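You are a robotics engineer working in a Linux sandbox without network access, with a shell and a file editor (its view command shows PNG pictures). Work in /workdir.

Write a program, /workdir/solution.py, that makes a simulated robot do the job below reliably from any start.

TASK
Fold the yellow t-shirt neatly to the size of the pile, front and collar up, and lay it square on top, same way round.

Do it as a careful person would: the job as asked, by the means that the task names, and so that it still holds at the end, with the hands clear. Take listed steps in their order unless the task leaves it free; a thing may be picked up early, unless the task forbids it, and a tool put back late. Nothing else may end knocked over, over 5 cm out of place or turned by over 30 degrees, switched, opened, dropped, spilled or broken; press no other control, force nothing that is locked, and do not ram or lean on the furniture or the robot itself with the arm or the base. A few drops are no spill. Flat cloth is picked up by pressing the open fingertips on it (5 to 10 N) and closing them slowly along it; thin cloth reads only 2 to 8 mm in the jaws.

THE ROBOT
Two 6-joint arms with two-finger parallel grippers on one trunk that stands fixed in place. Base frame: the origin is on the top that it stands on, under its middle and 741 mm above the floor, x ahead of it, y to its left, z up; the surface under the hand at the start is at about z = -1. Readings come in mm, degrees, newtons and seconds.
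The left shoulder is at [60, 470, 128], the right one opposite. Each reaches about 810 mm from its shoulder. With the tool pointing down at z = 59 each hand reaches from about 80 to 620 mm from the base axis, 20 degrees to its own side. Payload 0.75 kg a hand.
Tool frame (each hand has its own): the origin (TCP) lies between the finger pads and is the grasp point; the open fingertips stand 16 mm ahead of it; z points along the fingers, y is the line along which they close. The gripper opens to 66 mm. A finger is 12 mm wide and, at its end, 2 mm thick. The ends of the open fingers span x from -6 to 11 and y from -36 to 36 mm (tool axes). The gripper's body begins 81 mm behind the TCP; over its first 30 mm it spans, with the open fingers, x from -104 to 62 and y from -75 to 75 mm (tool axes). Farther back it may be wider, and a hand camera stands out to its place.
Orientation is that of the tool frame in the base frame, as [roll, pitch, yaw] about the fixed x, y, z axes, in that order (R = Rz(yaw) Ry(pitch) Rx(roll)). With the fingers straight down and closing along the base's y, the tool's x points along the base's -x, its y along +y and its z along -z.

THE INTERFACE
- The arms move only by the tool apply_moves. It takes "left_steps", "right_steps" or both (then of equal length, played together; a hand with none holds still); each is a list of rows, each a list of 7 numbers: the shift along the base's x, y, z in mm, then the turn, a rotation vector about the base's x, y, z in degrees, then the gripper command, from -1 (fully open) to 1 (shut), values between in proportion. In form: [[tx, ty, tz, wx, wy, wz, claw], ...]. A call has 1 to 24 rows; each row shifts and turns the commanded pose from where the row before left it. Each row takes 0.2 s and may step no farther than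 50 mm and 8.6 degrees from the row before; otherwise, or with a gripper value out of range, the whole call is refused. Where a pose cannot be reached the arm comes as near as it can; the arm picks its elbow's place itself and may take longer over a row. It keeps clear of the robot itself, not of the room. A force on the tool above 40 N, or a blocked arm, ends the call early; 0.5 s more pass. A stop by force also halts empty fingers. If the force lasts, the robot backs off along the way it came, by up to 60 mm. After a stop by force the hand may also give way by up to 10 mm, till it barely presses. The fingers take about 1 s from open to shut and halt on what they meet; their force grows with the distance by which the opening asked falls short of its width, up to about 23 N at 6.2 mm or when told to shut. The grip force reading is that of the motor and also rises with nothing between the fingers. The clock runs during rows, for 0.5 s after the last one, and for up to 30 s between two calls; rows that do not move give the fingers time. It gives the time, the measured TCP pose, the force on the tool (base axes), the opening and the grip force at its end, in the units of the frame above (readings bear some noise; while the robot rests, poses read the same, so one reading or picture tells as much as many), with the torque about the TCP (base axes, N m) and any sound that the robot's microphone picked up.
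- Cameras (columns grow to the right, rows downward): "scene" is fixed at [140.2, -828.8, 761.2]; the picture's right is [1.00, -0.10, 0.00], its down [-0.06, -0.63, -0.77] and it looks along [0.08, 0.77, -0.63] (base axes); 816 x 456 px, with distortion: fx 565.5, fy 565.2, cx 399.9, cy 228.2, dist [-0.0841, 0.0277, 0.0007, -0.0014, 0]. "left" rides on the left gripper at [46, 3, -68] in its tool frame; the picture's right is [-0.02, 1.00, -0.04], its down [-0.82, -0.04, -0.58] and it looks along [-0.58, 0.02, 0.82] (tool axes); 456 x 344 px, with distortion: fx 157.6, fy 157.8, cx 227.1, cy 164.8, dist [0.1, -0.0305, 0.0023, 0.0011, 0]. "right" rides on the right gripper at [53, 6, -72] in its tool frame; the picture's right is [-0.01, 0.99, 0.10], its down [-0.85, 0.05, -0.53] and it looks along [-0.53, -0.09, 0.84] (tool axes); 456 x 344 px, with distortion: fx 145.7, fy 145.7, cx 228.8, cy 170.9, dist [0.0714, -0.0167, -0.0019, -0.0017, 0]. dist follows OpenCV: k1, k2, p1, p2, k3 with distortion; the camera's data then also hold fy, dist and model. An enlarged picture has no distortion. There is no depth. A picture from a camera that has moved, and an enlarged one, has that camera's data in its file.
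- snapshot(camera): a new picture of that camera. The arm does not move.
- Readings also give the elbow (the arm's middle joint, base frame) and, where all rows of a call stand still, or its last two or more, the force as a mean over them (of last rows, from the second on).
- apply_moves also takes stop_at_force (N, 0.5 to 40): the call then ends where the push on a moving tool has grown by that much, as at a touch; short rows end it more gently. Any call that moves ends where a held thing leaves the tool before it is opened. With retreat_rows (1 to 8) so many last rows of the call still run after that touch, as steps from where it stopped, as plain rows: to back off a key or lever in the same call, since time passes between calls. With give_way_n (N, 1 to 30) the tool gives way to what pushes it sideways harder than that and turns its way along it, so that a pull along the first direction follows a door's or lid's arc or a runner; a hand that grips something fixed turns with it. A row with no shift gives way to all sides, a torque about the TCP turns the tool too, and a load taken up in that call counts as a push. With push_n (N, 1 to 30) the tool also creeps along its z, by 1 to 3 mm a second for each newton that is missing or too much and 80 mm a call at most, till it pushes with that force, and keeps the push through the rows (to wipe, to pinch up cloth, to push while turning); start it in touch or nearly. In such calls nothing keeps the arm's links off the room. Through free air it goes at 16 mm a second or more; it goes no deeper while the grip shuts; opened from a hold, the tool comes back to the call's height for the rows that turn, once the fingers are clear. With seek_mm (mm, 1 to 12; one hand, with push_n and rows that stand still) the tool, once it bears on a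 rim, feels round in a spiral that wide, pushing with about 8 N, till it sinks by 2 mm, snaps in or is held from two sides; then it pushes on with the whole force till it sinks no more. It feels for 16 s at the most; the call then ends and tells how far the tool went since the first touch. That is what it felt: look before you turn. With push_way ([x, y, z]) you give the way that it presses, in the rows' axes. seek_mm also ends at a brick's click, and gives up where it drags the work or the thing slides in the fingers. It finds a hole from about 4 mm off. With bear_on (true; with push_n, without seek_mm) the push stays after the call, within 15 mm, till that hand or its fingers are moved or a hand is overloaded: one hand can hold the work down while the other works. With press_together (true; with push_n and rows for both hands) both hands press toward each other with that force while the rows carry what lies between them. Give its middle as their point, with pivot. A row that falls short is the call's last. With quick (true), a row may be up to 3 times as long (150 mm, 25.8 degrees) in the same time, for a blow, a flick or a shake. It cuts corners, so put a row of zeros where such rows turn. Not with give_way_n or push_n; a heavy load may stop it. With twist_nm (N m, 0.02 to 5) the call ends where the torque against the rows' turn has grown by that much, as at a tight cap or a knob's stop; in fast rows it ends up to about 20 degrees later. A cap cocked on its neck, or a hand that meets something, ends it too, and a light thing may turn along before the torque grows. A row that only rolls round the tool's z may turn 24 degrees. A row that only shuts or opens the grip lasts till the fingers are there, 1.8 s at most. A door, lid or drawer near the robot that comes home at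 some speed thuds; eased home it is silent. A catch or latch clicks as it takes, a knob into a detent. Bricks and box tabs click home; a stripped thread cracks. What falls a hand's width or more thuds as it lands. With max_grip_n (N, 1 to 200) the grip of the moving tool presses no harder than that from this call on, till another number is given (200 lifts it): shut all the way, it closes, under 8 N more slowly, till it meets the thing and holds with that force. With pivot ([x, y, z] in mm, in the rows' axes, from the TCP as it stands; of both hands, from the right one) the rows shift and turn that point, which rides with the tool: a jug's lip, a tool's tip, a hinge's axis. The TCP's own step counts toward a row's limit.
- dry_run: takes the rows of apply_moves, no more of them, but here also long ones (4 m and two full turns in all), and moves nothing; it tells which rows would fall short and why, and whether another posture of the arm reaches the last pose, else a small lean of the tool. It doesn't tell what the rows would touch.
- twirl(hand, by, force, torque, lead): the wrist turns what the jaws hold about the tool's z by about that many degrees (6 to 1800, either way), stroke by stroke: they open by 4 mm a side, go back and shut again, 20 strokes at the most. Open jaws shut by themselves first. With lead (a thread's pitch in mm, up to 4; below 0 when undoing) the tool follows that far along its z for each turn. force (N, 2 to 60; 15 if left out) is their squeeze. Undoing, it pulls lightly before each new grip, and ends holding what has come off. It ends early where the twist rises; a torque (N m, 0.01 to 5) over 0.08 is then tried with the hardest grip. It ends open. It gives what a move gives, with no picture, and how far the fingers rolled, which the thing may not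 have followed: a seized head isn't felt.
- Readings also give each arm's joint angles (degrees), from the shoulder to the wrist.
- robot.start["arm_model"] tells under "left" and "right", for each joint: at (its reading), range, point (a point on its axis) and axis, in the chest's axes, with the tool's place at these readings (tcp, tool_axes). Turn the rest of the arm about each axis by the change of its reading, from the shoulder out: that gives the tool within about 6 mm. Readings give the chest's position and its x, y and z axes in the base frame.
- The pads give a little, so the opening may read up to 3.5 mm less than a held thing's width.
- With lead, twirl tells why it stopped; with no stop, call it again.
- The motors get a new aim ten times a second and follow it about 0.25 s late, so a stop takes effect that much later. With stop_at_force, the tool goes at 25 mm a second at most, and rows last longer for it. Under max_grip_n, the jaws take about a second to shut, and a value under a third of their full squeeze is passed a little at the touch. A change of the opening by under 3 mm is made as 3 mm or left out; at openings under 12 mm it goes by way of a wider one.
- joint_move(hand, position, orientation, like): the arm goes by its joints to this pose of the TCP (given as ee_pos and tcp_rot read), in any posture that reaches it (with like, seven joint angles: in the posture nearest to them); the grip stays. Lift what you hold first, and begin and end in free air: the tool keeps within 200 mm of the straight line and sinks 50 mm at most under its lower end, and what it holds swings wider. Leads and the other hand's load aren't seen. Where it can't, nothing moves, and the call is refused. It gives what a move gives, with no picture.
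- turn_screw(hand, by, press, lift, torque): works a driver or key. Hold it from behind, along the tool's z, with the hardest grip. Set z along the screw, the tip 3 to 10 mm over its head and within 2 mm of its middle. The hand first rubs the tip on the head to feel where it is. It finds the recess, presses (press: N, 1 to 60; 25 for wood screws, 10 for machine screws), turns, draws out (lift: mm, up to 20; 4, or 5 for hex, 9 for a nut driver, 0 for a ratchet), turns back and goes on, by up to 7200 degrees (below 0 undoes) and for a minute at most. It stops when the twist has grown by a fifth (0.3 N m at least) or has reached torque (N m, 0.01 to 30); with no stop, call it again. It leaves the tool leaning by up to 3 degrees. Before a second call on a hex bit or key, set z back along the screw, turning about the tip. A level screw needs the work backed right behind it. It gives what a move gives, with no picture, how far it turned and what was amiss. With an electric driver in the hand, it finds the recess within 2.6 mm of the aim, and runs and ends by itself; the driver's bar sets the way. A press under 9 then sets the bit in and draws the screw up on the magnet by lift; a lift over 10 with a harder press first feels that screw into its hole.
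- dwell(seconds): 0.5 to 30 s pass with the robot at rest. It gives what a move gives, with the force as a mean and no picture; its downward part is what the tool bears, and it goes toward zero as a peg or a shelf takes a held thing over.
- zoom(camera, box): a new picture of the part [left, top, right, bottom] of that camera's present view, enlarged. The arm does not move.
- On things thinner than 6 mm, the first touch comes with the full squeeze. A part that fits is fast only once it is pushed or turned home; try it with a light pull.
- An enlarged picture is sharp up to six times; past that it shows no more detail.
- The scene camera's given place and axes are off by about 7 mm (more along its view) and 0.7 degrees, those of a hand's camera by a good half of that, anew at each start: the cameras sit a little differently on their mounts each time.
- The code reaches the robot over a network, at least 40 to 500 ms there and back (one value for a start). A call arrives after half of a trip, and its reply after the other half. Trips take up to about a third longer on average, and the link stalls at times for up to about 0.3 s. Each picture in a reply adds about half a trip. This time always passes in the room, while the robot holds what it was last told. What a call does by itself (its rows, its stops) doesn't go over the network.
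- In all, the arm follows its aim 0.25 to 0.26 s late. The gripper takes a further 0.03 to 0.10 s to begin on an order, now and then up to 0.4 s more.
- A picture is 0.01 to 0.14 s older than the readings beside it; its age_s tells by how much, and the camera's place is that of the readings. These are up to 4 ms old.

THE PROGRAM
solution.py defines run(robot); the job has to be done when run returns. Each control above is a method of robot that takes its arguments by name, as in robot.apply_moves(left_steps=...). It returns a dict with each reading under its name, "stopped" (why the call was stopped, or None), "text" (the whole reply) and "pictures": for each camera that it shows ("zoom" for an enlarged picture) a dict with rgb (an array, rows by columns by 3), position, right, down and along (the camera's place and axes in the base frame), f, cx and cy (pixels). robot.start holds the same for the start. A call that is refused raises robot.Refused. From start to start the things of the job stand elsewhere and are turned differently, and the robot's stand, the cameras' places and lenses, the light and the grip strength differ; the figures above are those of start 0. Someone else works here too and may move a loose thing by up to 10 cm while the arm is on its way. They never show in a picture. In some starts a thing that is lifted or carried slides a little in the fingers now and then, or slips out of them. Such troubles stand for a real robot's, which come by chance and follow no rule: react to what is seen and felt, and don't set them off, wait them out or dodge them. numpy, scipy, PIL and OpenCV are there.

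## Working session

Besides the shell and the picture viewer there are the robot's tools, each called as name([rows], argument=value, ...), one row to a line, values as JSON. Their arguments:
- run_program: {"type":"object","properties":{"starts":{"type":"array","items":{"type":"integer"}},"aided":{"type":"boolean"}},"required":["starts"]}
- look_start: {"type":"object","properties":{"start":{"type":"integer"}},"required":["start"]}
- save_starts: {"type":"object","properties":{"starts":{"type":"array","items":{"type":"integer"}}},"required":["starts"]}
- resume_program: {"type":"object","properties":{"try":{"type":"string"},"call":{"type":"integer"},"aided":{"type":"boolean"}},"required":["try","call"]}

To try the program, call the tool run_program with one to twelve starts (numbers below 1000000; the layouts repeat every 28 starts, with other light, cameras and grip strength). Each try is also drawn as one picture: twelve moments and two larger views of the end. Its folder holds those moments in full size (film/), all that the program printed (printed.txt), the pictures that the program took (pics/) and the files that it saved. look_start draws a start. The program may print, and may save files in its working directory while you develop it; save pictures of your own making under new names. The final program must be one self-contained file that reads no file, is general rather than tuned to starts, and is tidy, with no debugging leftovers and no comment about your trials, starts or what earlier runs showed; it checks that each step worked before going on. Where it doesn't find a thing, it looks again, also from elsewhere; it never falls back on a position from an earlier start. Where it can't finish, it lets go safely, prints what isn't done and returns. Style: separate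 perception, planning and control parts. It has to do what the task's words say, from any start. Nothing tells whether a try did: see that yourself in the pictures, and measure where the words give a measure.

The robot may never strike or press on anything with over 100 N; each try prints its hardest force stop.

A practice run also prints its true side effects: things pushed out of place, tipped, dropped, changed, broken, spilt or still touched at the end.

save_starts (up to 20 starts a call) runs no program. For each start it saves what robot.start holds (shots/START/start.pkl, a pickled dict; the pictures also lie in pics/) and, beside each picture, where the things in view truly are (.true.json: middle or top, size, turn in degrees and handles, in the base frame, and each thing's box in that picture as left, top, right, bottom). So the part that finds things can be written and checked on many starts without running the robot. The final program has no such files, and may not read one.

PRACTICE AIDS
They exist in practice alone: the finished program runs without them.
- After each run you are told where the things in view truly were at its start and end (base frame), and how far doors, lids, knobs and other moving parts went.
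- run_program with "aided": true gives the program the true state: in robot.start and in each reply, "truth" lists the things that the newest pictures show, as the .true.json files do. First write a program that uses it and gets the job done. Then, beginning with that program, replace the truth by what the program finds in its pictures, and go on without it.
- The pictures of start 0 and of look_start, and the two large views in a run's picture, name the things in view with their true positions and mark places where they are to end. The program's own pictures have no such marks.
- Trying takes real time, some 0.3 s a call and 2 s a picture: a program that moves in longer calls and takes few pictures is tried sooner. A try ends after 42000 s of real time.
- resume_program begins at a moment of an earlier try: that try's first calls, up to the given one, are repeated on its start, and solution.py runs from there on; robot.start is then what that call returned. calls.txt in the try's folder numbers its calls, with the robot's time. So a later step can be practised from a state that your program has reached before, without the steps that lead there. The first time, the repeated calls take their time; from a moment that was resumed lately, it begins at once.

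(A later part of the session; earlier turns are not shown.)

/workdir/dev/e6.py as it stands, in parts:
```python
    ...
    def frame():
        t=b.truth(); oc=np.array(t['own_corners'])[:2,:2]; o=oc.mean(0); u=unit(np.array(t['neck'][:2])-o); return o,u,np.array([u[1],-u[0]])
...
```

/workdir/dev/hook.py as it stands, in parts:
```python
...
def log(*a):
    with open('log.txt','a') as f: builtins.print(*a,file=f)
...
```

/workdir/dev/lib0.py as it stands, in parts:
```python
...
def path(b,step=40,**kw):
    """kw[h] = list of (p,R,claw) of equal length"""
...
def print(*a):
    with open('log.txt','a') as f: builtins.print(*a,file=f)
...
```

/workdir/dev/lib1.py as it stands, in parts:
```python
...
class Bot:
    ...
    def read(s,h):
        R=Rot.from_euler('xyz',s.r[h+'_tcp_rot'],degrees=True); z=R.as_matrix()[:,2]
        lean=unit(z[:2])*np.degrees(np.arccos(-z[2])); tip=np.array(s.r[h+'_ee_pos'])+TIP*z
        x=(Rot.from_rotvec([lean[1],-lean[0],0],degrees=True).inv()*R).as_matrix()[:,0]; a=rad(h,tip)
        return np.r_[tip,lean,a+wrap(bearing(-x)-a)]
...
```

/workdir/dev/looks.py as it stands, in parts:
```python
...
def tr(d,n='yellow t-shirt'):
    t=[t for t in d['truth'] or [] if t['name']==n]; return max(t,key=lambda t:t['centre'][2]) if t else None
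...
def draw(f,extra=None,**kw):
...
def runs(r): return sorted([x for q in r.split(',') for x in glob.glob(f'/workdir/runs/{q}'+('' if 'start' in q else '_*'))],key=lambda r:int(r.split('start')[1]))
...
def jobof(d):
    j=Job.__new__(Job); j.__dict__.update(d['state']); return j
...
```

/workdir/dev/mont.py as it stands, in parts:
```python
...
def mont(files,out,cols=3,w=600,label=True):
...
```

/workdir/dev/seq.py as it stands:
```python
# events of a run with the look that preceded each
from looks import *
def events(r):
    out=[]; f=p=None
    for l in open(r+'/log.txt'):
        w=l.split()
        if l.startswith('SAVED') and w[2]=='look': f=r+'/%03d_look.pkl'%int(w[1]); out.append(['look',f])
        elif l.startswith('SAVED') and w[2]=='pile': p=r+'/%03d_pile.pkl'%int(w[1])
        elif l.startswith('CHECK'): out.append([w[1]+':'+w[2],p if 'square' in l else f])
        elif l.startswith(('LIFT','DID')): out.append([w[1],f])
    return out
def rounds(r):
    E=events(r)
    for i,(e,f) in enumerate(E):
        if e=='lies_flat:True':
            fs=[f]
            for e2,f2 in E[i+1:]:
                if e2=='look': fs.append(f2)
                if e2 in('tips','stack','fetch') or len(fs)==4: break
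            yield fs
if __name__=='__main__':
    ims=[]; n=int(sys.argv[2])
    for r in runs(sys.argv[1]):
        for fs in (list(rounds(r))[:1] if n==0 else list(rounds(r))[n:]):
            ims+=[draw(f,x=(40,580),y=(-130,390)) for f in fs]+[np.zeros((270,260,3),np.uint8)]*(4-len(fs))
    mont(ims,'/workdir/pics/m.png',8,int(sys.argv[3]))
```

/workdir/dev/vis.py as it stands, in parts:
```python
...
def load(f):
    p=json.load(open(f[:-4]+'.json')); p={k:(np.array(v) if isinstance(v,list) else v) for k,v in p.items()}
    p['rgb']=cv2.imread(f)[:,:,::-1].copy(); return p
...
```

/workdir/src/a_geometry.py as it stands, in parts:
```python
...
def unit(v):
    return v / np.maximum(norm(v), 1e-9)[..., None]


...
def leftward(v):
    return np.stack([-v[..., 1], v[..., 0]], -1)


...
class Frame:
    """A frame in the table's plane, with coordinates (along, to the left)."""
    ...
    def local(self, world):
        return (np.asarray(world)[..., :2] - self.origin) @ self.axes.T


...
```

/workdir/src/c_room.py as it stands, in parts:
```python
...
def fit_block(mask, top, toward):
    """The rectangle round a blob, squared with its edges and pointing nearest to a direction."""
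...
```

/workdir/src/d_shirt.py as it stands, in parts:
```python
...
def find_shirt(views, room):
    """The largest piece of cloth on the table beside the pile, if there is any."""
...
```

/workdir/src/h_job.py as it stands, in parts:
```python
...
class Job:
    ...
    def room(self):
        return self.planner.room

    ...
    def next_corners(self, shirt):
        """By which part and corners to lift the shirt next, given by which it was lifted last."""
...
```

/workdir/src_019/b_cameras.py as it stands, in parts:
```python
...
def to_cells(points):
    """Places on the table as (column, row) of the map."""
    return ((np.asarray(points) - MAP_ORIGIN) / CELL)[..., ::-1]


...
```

View /workdir/pics/m.png

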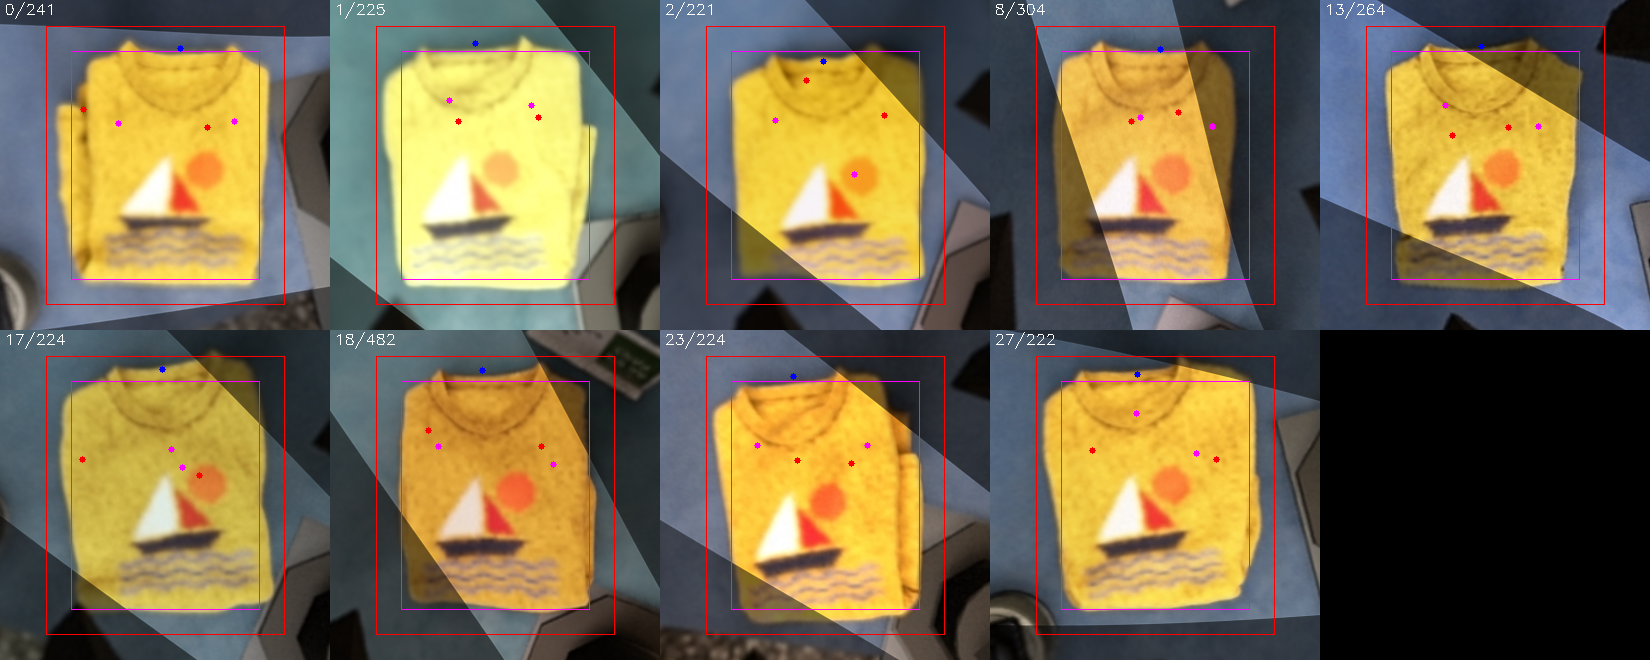

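```bash
cd /workdir/dev; cat > t_tr.py <<'EOF'
from seq import *
import re
for r in runs(sys.argv[1]):
    E=events(r); L=open(r+'/log.txt').read().split('\n'); prev=None
    for e,f in E:
        if e=='stack': prev=f
        if e.startswith('lies_square') and prev:
            d=pickle.load(open(prev,'rb')); j=jobof(d); s=find_shirt(d['views'],j.room); b=fit_block(s.mask,0,j.place.along); t=tr(d); n0=int(os.path.basename(prev)[:3]); prev=None
            ls=[l for l in L if 'pinch/press/send' in l or ('take/pinch/press ' in l)]; ls=[l for l in ls if int(l.split()[0][1:])>n0][:2]
            P=[]
            for l in ls:
                g=re.findall(r'\[([^\]]*)\]',l); P.append(np.fromstring(g[1],sep=' ')[:3]+np.fromstring(g[2],sep=' '))
            P=np.array(P); G=b.frame.local(P)*[1,-1]; N=b.frame.local(np.array(t['neck']))*[1,-1]; H=Frame(P[:,:2].mean(0),leftward(unit((P[0]-P[1])[:2])))
            d2=pickle.load(open(f,'rb')); p=jobof(d2).room.pile; t2=tr(d2)
            print(r[-7:],'parcel',b.size.round(),'grips',G.ravel().round(),'neck in parcel',N.round(),'neck from hands',(H.local(np.array(t['neck']))*[1,-1]).round(),'final',p.frame.local(np.array(t2['neck'])).round(),'mid',p.frame.local(np.array(t2['centre'])).round(),t2.get('size'),t2.get('yaw'))
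EOF
python t_tr.py 022
```

```text
_start0 parcel [223. 171.] grips [-103.   54.  -93.  -50.] neck in parcel [100.   3.] neck from hands [197. -18.] final [118. -17.] mid [-10.  -4.] None None
_start1 parcel [228. 184.] grips [-89.  58. -95. -57.] neck in parcel [107.  -1.] neck from hands [199.   8.] final [124.  16.] mid [-7.  5.] None None
_start2 parcel [228. 188.] grips [ -98.   62. -108.  -59.] neck in parcel [85. -1.] neck from hands [188.  13.] final [97. -0.] mid [-25.  -4.] None None
_start8 parcel [224. 175.] grips [-88.  55. -99. -53.] neck in parcel [95. -3.] neck from hands [188.  15.] final [116. -17.] mid [-10.  -6.] None None
start13 parcel [219. 180.] grips [-97.  56. -95. -54.] neck in parcel [103.  -5.] neck from hands [199. -11.] final [119.   1.] mid [-15.  -2.] None None
start17 parcel [225. 198.] grips [-102.   66.  -97.  -65.] neck in parcel [106. -11.] neck from hands [205. -19.] final [120.  -0.] mid [-20.  -1.] None None
start18 parcel [219. 177.] grips [-101.   56.  -90.  -56.] neck in parcel [106.  11.] neck from hands [202.  -9.] final [126.  19.] mid [-3.  8.] None None
start23 parcel [224. 171.] grips [ -97.   54. -101.  -53.] neck in parcel [104.   5.] neck from hands [202.  13.] final [121.  30.] mid [-11.   6.] None None
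start27 parcel [227. 186.] grips [ -97.   59. -105.  -62.] neck in parcel [108.  -2.] neck from hands [209.  12.] final [113.  11.] mid [-16.  -5.] None None
```

```bash
cd /workdir/dev; cat > lifts.py <<'EOF'
from seq import *
def show(f,e):
    d=pickle.load(open(f,'rb')); j=jobof(d); s=find_shirt(d['views'],j.room)
    def ex(im,d,room):
        if s and e!='fetch':
            for c in j.next_corners(s)[1]: cv2.circle(im,tuple(to_cells(c.place).round().astype(int)),8,(0,255,0),2)
    im=draw(f,ex,x=(0,620),y=(-190,430)); cv2.putText(im,e,(200,14),0,0.55,(255,255,255),1); return im
if __name__=='__main__':
    ims=[]; a,b=map(int,sys.argv[2].split(':'))
    for r in runs(sys.argv[1]): ims+=[show(f,e) for e,f in [x for x in events(r) if x[0] in('tips','ends','hem','sleeves','fetch','collar')][a:b]]
    mont(ims,'/workdir/pics/m.png',int(sys.argv[3]),int(sys.argv[4]))
EOF
python lifts.py 022_start14,022_start6 2:22 8 245
```

```text
(no output)
```

View /workdir/pics/m.png

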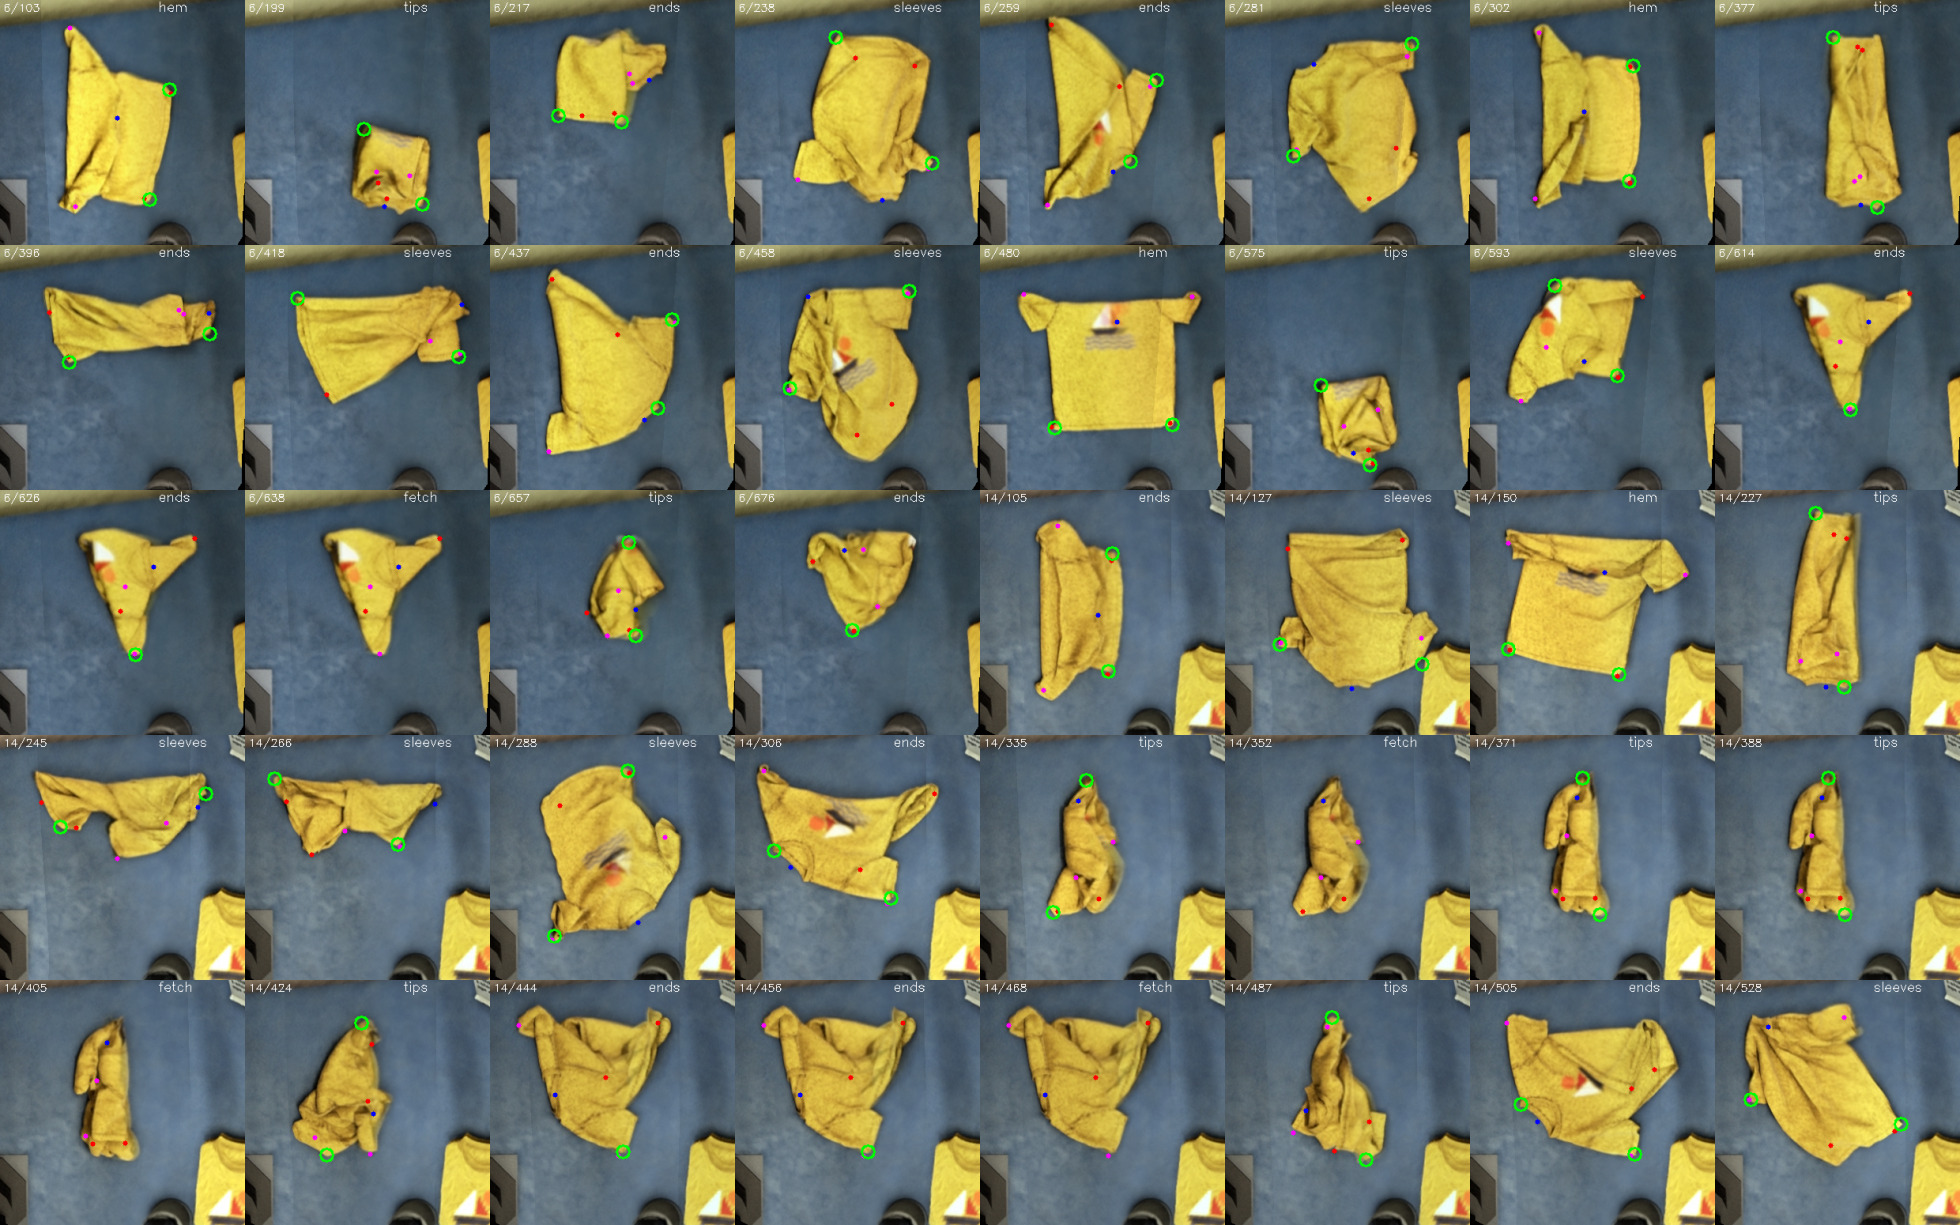

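```bash
cd /workdir; wc -l src/*.py dev/*.py; cat src/a_geometry.py src/b_cameras.py
```

```text
   143 src/a_geometry.py
   186 src/b_cameras.py
   152 src/c_room.py
   190 src/d_shirt.py
   137 src/e_motion.py
   233 src/f_plans.py
   171 src/g_control.py
   260 src/h_job.py
    29 dev/cal1.py
    41 dev/cal2.py
    24 dev/cal3.py
    21 dev/e1.py
    17 dev/e2.py
    19 dev/e3.py
    15 dev/e4.py
    13 dev/e5.py
    74 dev/e6.py
    16 dev/e7.py
     4 dev/ed.py
     4 dev/env.py
    28 dev/fake.py
    22 dev/fin.py
    14 dev/fin2.py
    20 dev/flat.py
    12 dev/grid.py
    54 dev/hook.py
    15 dev/hov.py
   124 dev/lib0.py
   128 dev/lib1.py
    11 dev/lifts.py
    50 dev/looks.py
    12 dev/main.py
    16 dev/mont.py
    26 dev/seq.py
     9 dev/show.py
    25 dev/t_body.py
    12 dev/t_body2.py
     8 dev/t_body3.py
    13 dev/t_cal.py
    13 dev/t_cov.py
    22 dev/t_fold.py
    14 dev/t_map.py
    12 dev/t_plan.py
     8 dev/t_reach.py
    25 dev/t_room.py
    14 dev/t_stack.py
    15 dev/t_tr.py
    12 dev/t_x.py
    20 dev/vis.py
    23 dev/x1.py
    31 dev/x2.py
  2557 total
"""Spreads a crumpled t-shirt, folds it to the size of the pile and lays it on top.

Lengths are in mm, angles in degrees, places in the base frame.  A hand's *pose* is six numbers:
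the fingertips' place, the lean of the fingers from straight down (a vector in the table's plane)
and the yaw (the heading of the tool's -x side; the jaws close across it).
"""
from contextlib import suppress
from dataclasses import dataclass, replace
from itertools import combinations

import cv2
import numpy as np
from scipy import ndimage
from scipy.optimize import least_squares
from scipy.spatial.transform import Rotation

HANDS = ("left", "right")
BOTH = np.array([True, True])
UP = np.array([0.0, 0.0, 1.0])


class Setback(Exception):
    """A step could not be planned or did not work; the job may go on after a new look."""


# ======================================================================================
# Geometry and the arms' kinematics
# ======================================================================================

SHOULDER = {"left": np.array([60.0, 470.0, 128.0]), "right": np.array([60.0, -470.0, 128.0])}
SHOULDERS = np.array([SHOULDER[hand][:2] for hand in HANDS])
UPPER_ARM, FOREARM, WRIST_TO_TIP, TCP_TO_TIP = 305.9, 300.0, 216.0, 16.0


def norm(v):
    return np.linalg.norm(v, axis=-1)


def unit(v):
    return v / np.maximum(norm(v), 1e-9)[..., None]


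def dot(a, b):
    return (a * b).sum(-1)


def heading(angle):
    return np.stack([np.cos(np.radians(angle)), np.sin(np.radians(angle))], -1)


def bearing(v):
    return np.degrees(np.arctan2(v[..., 1], v[..., 0]))


def leftward(v):
    return np.stack([-v[..., 1], v[..., 0]], -1)


def wrap(angle, period=360):
    return (angle + period / 2) % period - period / 2


def rotation(vector):
    return Rotation.from_rotvec(vector, degrees=True).as_matrix()


def only(k):
    return np.arange(2) == k


def raised(poses, height):
    return poses + np.array([0, 0, height, 0, 0, 0])


def outward(hand, place):
    """The bearing of a place from a hand's shoulder."""
    return bearing(place[..., :2] - SHOULDER[hand][:2])


@dataclass
class Frame:
    """A frame in the table's plane, with coordinates (along, to the left)."""
    origin: np.ndarray
    along: np.ndarray

    @property
    def axes(self):
        return np.array([self.along, leftward(self.along)])

    def world(self, local):
        return self.origin + np.asarray(local, float) @ self.axes

    def local(self, world):
        return (np.asarray(world)[..., :2] - self.origin) @ self.axes.T


def tool_axes(pose):
    """The tool's axes, as columns, for any array of poses."""
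    tilt, side = np.radians(norm(pose[..., 3:5])), np.arctan2(pose[..., 4], pose[..., 3])
    roll = np.radians(pose[..., 5]) - side
    ct, st, cs, ss = np.cos(tilt), np.sin(tilt), np.cos(side), np.sin(side)
    cr, sr = np.cos(roll), np.sin(roll)
    x = -np.stack([cr * ct * cs - sr * ss, cr * ct * ss + sr * cs, cr * st], -1)
    z = np.stack([st * cs, st * ss, -ct], -1)
    return np.stack([x, np.cross(z, x), z], -1)


def pose_from(hand, tip, axes):
    lean = unit(axes[:2, 2]) * np.degrees(np.arccos(np.clip(-axes[2, 2], -1, 1)))
    upright = rotation([-lean[1], lean[0], 0]) @ axes
    radial = outward(hand, tip)
    return np.r_[tip, lean, radial + wrap(bearing(-upright[:, 0]) - radial)]


def arm_links(hand, tip, axes):
    """Elbow, wrist and the normal of the arm's plane."""
    wrist = tip - WRIST_TO_TIP * axes[..., 2]
    line = wrist - SHOULDER[hand]
    span = np.clip(norm(line), 50, UPPER_ARM + FOREARM - 1)[..., None]
    normal = unit(np.cross(UP, line))
    ahead = (UPPER_ARM ** 2 + span ** 2 - FOREARM ** 2) / (2 * span)
    rise = np.sqrt(UPPER_ARM ** 2 - ahead ** 2) * np.cross(unit(line), normal)
    return SHOULDER[hand] + ahead * unit(line) + rise, wrist, normal


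def turn_joints(hand, tip, axes, angles):
    """Where the tool gets to when each of the six joints turns on by a small angle."""
    elbow, wrist, normal = arm_links(hand, tip, axes)
    forearm = unit(wrist - elbow)
    joints = [(SHOULDER[hand], UP), (SHOULDER[hand], normal), (elbow, normal), (wrist, forearm),
              (wrist, unit(np.cross(forearm, axes[:, 2]))), (wrist, axes[:, 2])]
    turns = rotation([axis * angle for (_, axis), angle in zip(joints, angles)])
    for (point, _), turn in zip(joints[::-1], turns[::-1]):
        tip, axes = point + turn @ (tip - point), turn @ axes
    return tip, axes


def read_tool(reading, hand):
    """The fingertips' place and the tool's axes as the motors tell them."""
    axes = Rotation.from_euler("xyz", reading[hand + "_tcp_rot"], degrees=True).as_matrix()
    return np.array(reading[hand + "_ee_pos"]) + TCP_TO_TIP * axes[:, 2], axes


# ======================================================================================
# Perception: cameras and their calibration
# ======================================================================================

CELL = 2.0
MAP_ORIGIN = np.array([-140.0, -620.0])
MAP = MAP_ORIGIN + CELL * np.moveaxis(np.mgrid[:470, :620], 0, -1)


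def to_cells(points):
    """Places on the table as (column, row) of the map."""
    return ((np.asarray(points) - MAP_ORIGIN) / CELL)[..., ::-1]


def from_cells(cells):
    return MAP_ORIGIN + CELL * np.asarray(cells, float)[..., ::-1]


def sample(grid, points):
    """The values of a map at places on the table."""
    cells = np.moveaxis(to_cells(points)[..., ::-1], -1, 0)
    return ndimage.map_coordinates(grid.astype(np.float32), cells, order=1, mode="nearest")


class View:
    """A picture with its camera's pose, at first as it was read."""

    def __init__(self, camera, picture):
        self.camera, self.rgb = camera, np.ascontiguousarray(picture["rgb"], np.uint8)
        self.place = self.read_place = np.array(picture["position"], float)
        axes = np.array([picture["right"], picture["down"], picture["along"]], float).T
        self.axes = self.read_axes = Rotation.from_matrix(axes).as_matrix()
        self.focal = np.array([picture["f"], picture.get("fy", picture["f"])])
        self.centre = np.array([picture["cx"], picture["cy"]])
        self.lens = picture.get("dist", [0] * 5)
        self.clear = np.ones(self.rgb.shape[:2], np.uint8)

    def distort(self, xy):
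        k1, k2, p1, p2, k3 = self.lens
        x, y = xy[..., 0], xy[..., 1]
        r2 = np.minimum(x * x + y * y, 3.0)
        gain = 1 + r2 * (k1 + r2 * (k2 + r2 * k3))
        return np.stack([x * gain + 2 * p1 * x * y + p2 * (r2 + 2 * x * x),
                         y * gain + 2 * p2 * x * y + p1 * (r2 + 2 * y * y)], -1)

    def rays(self, pixels):
        """Directions of pixels in the camera's own axes."""
        seen = xy = (pixels - self.centre) / self.focal
        for _ in range(10):
            xy = xy + seen - self.distort(xy)
        return unit(np.c_[xy, np.ones(len(xy))])

    def from_above(self, height):
        """The picture laid on the map at a height, and where it shows anything."""
        local = (np.dstack([MAP, np.full(MAP.shape[:2], height)]) - self.place) @ self.axes
        xy = local[..., :2] / np.maximum(local[..., 2:], 1e-3)
        pixels = self.centre + self.focal * self.distort(xy)
        pixels = np.where(norm(xy)[..., None] < 1.7, pixels, -9).astype(np.float32)
        seen = cv2.remap(self.clear * np.uint8(255), pixels, None, cv2.INTER_LINEAR) == 255
        return cv2.remap(self.rgb, pixels, None, cv2.INTER_CUBIC, None, cv2.BORDER_REPLICATE), seen


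def find_features(view):
    """Rays and descriptors of features in the picture as it is, and as seen from above."""
    sift, found = cv2.SIFT_create(900, contrastThreshold=0.012), []
    for flat, (rgb, clear) in enumerate([(view.rgb, view.clear), view.from_above(0.0)]):
        mask = cv2.erode(clear.astype(np.uint8), np.ones((13, 13)))
        points, marks = sift.detectAndCompute(cv2.cvtColor(rgb, cv2.COLOR_RGB2GRAY), mask)
        if len(points) < 12:
            found.append(None)
            continue
        spots = np.array([point.pt for point in points]) - 0.25
        rays = view.rays(spots) if not flat else unit(
            (np.c_[from_cells(spots), np.zeros(len(spots))] - view.place) @ view.axes)
        found.append((rays, np.sqrt(marks / marks.sum(1, keepdims=True))))
    return found


def match_views(views):
    """For each match of a feature, its two views' numbers and its two rays."""
    features, matcher = [find_features(view) for view in views], cv2.BFMatcher()
    numbers, rays = [], []
    for i, j in combinations(range(len(views)), 2):
        pair = np.array([
            (a[0][best.queryIdx], b[0][best.trainIdx])
            for a, b in zip(features[i], features[j]) if a and b
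            for best, second in matcher.knnMatch(a[1], b[1], k=2)
            if best.distance < 0.75 * second.distance])
        if len(pair) < 14 or norm(views[i].place - views[j].place) < 40:
            continue
        flat = pair[..., :2] / pair[..., 2:]
        _, good = cv2.findEssentialMat(flat[:, 0].copy(), flat[:, 1].copy(), np.eye(3),
                                       cv2.RANSAC, 0.99, 0.008, 200)
        if good is not None and good.sum() >= 12:
            rays += list(pair[good.ravel() > 0])
            numbers += [(i, j)] * int(good.sum())
    if len(rays) < 200:
        raise Setback("the pictures have too little in common to calibrate the arms")
    return np.array(numbers), np.array(rays)


class Calibration:
    """The zero errors of the joints and the errors of the cameras' mounts.

    Each camera has twelve numbers: its turn and its shift on its mount, and six joint offsets.
    """
    SPREAD = {"scene": np.r_[[0.5] * 3, [5.0] * 3, [0.0] * 6],
              **{hand: np.r_[[0.3] * 3, [2.5] * 3, 0.6, 0.5, 0.5, 3.5, 2.5, 2.5] for hand in HANDS}}
    PLAY = 0.15

    def __init__(self, start):
        self.errors = {camera: np.zeros(12) for camera in self.SPREAD}
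        self.mounts, self.clear = {}, {}
        for hand in HANDS:
            view, (tip, axes) = View(hand, start["pictures"][hand]), read_tool(start, hand)
            self.mounts[hand] = axes.T @ (view.place - tip), axes.T @ view.axes

    def offsets(self, hand):
        return self.errors[hand][6:]

    def camera_pose(self, view, errors):
        place, axes = view.read_place, view.read_axes
        if view.camera in HANDS:
            shift, turn = self.mounts[view.camera]
            tool = axes @ turn.T
            tip, tool = turn_joints(view.camera, place - tool @ shift, tool, errors[6:])
            place, axes = tip + tool @ shift, tool @ turn
        return place + axes @ errors[3:6], axes @ rotation(errors[:3])

    def correct(self, view):
        view.place, view.axes = self.camera_pose(view, self.errors[view.camera])
        view.clear = self.clear.get(view.camera, view.clear)
        return view

    def mask_fingers(self, views):
        """The open fingers are what is dark in nearly all pictures of a hand's camera."""
        for hand in HANDS:
            light = np.percentile([v.rgb.max(2) for v in views if v.camera == hand], 80, axis=0)
            dark = light < 0.7 * np.percentile(light[:len(light) // 3], 15)
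            dark = ndimage.binary_opening(dark, iterations=2)
            low = np.arange(len(dark))[:, None] > 0.8 * len(dark)
            fingers = ndimage.binary_fill_holes(ndimage.binary_propagation(dark & low, mask=dark))
            self.clear[hand] = 1 - cv2.dilate(fingers.astype(np.uint8), np.ones((13, 13)))

    def sensitivity(self, views):
        """How each view's turn and place change with the unknowns, each in units of its spread."""
        cameras = list(self.SPREAD)
        slopes = np.zeros((len(views), 6, 36 + 3 * len(views)))
        for i, view in enumerate(views):
            errors = self.errors[view.camera]
            place, axes = self.camera_pose(view, errors)
            for k, step in enumerate(np.diag(self.SPREAD[view.camera]) / 100):
                moved, turned = self.camera_pose(view, errors + step)
                change = np.r_[Rotation.from_matrix(turned @ axes.T).as_rotvec(), moved - place]
                slopes[i, :, 12 * cameras.index(view.camera) + k] = 100 * change
            slopes[i, :3, 36 + 3 * i:39 + 3 * i] = np.radians(self.PLAY) * np.eye(3)
        return slopes.reshape(6 * len(views), -1)

    def fit(self, views):
        """Finds the errors under which matched rays meet; gives the points where they do."""
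        self.mask_fingers(views)
        numbers, rays = match_views([self.correct(view) for view in views])
        unknowns, each = np.zeros(36 + 3 * len(views)), np.arange(len(rays))
        for tolerance in np.radians([4, 3, 2, 1.5, 1, 0.7, 0.5, 0.3, 0.2, 0.2] + [0.15] * 8):
            for k, camera in enumerate(self.SPREAD):
                self.errors[camera] = unknowns[12 * k:12 * k + 12] * self.SPREAD[camera]
            for view, play in zip(views, unknowns[36:].reshape(-1, 3)):
                view.axes = rotation(self.PLAY * play) @ self.correct(view).axes
            places = np.array([view.place for view in views])[numbers]
            a, b = np.einsum("mkij,mkj->kmi", np.array([v.axes for v in views])[numbers], rays)
            base = places[:, 1] - places[:, 0]
            scale = np.hypot(norm(np.cross(base, a)), norm(np.cross(base, b)))
            normal = np.cross(a, b)
            miss = dot(base, normal) / scale
            slopes = np.zeros((len(rays), len(views), 6))
            slopes[each, numbers[:, 0]] = np.c_[np.cross(a, np.cross(b, base)), -normal]
            slopes[each, numbers[:, 1]] = np.c_[np.cross(b, np.cross(base, a)), normal]
            slopes = slopes.reshape(len(rays), -1) / scale[:, None] @ self.sensitivity(views)
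            weighted = slopes.T * 0.5 / (tolerance ** 2 + miss ** 2)
            unknowns -= np.linalg.solve(weighted @ slopes + np.eye(len(unknowns)),
                                        weighted @ miss + unknowns)
        depth = dot(np.cross(base, b), normal) / dot(normal, normal)
        good = (abs(miss) < 2 * tolerance) & (norm(normal) > 0.2) & (depth > 0)
        return (places[:, 0] + depth[:, None] * a)[good]
```

```bash
cd /workdir; cat src/c_room.py
```

```text
# ======================================================================================
# Perception: the table, the wall and the pile
# ======================================================================================

def yellowness(rgb):
    """Well above zero on the cloth, about zero on what is grey, below zero on the table."""
    rgb = rgb.astype(np.float32)
    return (rgb[..., :2].min(-1) - rgb[..., 2]) / (rgb.max(-1) + 25)


def yellow_maps(views, height):
    """Each view's yellowness on the map, NaN where it sees nothing."""
    above = [view.from_above(height) for view in views]
    return np.array([np.where(seen, cv2.GaussianBlur(yellowness(rgb), (0, 0), 1), np.nan)
                     for rgb, seen in above])


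def cloth_mask(yellow):
    warm = yellow[yellow > 0.12]
    mask = yellow > (max(0.45 * np.median(warm), 0.1) if warm.size else 1)
    return ndimage.binary_opening(ndimage.binary_fill_holes(mask), iterations=2)


def blobs(mask, least):
    """The connected parts of a mask of at least that area, the largest first."""
    labels, _ = ndimage.label(mask)
    areas = np.bincount(labels.ravel())[1:] * CELL ** 2
    return [labels == k + 1 for k in np.argsort(-areas) if areas[k] >= least]


def outline_of(mask):
    """The edge of a blob, counterclockwise, with a point every CELL."""
    contours, _ = cv2.findContours(mask.astype(np.uint8), cv2.RETR_EXTERNAL, cv2.CHAIN_APPROX_NONE)
    points = from_cells(max(contours, key=len)[:, 0])
    points = ndimage.gaussian_filter1d(points, 1.2, axis=0, mode="wrap")
    points = np.r_[points, points[:1]]
    run_length = np.r_[0, np.cumsum(norm(np.diff(points, axis=0)))]
    steps = np.arange(0, run_length[-1], CELL)
    return np.stack([np.interp(steps, run_length, values) for values in points.T], -1)


def signed_distance(mask):
    """Distance from a mask's edge, positive inside."""
    return CELL * (ndimage.distance_transform_edt(mask) - ndimage.distance_transform_edt(~mask))


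@dataclass
class Block:
    """A rectangle on the table with a height; of a folded shirt, the frame points to the collar."""
    frame: Frame
    size: np.ndarray
    top: float

    def gap(self, points):
        """Distance outside the rectangle, seen from above."""
        beyond = abs(self.frame.local(points)) - self.size / 2
        return norm(np.maximum(beyond, 0)) + np.minimum(beyond.max(-1), 0)


def fit_block(mask, top, toward):
    """The rectangle round a blob, squared with its edges and pointing nearest to a direction."""
    edge = outline_of(mask)
    chords = bearing(np.roll(edge, -15, 0) - np.roll(edge, 15, 0))
    angle = bearing(heading(4 * chords).sum(0)) / 4
    angle = bearing(toward) + wrap(angle - bearing(toward), 90)
    sides = wrap(chords - angle, 180)
    frame = Frame(np.zeros(2), heading(angle + np.median(sides[abs(sides) < 20])))
    low, high = np.percentile(frame.local(edge), [1, 99], axis=0)
    return Block(Frame(frame.world((low + high) / 2), frame.along), high - low + CELL, top)


@dataclass
class Room:
    table: float = 0.0
    wall: Frame = None          # on the table's far edge, pointing into the wall
    bare: np.ndarray = None     # where the table was seen bare
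    things: np.ndarray = None   # points of other things that stand on the table
    pile: Block = None

    def before_wall(self):
        return self.wall.local(MAP)[..., 0] < -10


def find_wall(bare):
    """The straight far edge of the bare table."""
    columns = np.flatnonzero((bare.sum(0) > 60) & (abs(MAP[0, :, 1]) < 480))
    x, y = MAP[len(bare) - 1 - bare[::-1, columns].argmax(0), columns].T
    start, slope = least_squares(lambda p: p[0] + p[1] * y - x, [np.median(x), 0], loss="soft_l1").x
    return Frame(np.array([start, 0.0]), unit(np.array([1.0, -slope])))


def carve(views, height):
    """The yellowness that most views agree on, so that what stands up casts no shadow."""
    maps = np.sort(yellow_maps(views, height), axis=0)
    return np.take_along_axis(maps, np.isfinite(maps).sum(0)[None] // 4, 0)[0]


def map_room(views, points):
    """The table, what stands on it and a first estimate of the pile, from many views."""
    yellow = carve(views, 0.0)
    cold = np.nanmedian(yellow[norm(MAP - [330, 0]) < 350])
    tables = blobs(ndimage.binary_opening(yellow < 0.5 * cold, iterations=2), 1e5)
    if not tables:
        raise Setback("the table was not found")
    room = Room(wall=find_wall(tables[0]), bare=tables[0])
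    inside = room.before_wall() & (abs(MAP[..., 1]) < 520) & (MAP[..., 0] > -70)
    cloth = ndimage.binary_closing(cloth_mask(np.where(inside, yellow, -1)), iterations=8)
    on_cloth = signed_distance(ndimage.binary_fill_holes(cloth))

    # The pile is the stretch of cloth whose points lie most nearly at one height.
    points = points[(sample(on_cloth, points[:, :2]) > 0) & (abs(points[:, 2] - 85) < 70)]
    if len(points) < 30:
        raise Setback("the pile was not found")
    seeds = points[::len(points) // 400 + 1]
    near = norm(seeds[:, None, :2] - points[:, :2]) < 110
    even = near & (abs(seeds[:, None, 2] - points[:, 2]) < 6)
    flat = points[even[(even.sum(1) / (near.sum(1) + 30)).argmax()]]
    top, middle = np.median(flat[:, 2]), flat[:, :2].mean(0)
    tops = cloth_mask(np.where(inside & (norm(MAP - middle) < 220), carve(views, top), -1))
    tops = blobs(ndimage.binary_opening(tops, iterations=5), 1e4)
    if not tops:
        raise Setback("the pile was not found")
    room.pile = fit_block(min(tops, key=lambda blob: norm(MAP[blob].mean(0) - middle)), top, heading(0))

    others = inside & (room.wall.local(MAP)[..., 0] < -20) & (MAP[..., 0] > 200) & ~room.bare
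    others = ndimage.binary_opening(others & (on_cloth < -30) & (room.pile.gap(MAP) > 30), iterations=4)
    room.things = MAP[::12, ::12][others[::12, ::12]]
    return room


def pile_top(views, room, height):
    """What lies uppermost on the pile, from pictures taken above it: its mask and its print's middle."""
    maps = yellow_maps(views, height)
    yellow = np.nansum(maps, 0) / np.maximum(np.isfinite(maps).sum(0), 1)
    near = room.before_wall() & (room.pile.gap(MAP) < 130)
    found = blobs(ndimage.binary_opening(cloth_mask(np.where(near, yellow, -1)), iterations=3), 1e4)
    if not found:
        raise Setback("the pile was not found")
    mask = max(found, key=lambda blob: (room.pile.gap(MAP[blob]) < 0).sum())
    mask = ndimage.binary_fill_holes(signed_distance(signed_distance(mask) > -30) > 29)
    marked = (yellow < 0.5 * np.median(yellow[mask])) & (signed_distance(mask) > 10)
    if marked.sum() < 50:
        raise Setback("no print shows on the pile")
    return mask, MAP[marked].mean(0)


def measure_pile(views, room):
    """The pile as a block.  A shirt's print lies away from its collar."""
    mask, print_place = pile_top(views, room, room.pile.top - 6)
    return fit_block(mask, room.pile.top, MAP[mask].mean(0) - print_place)
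```

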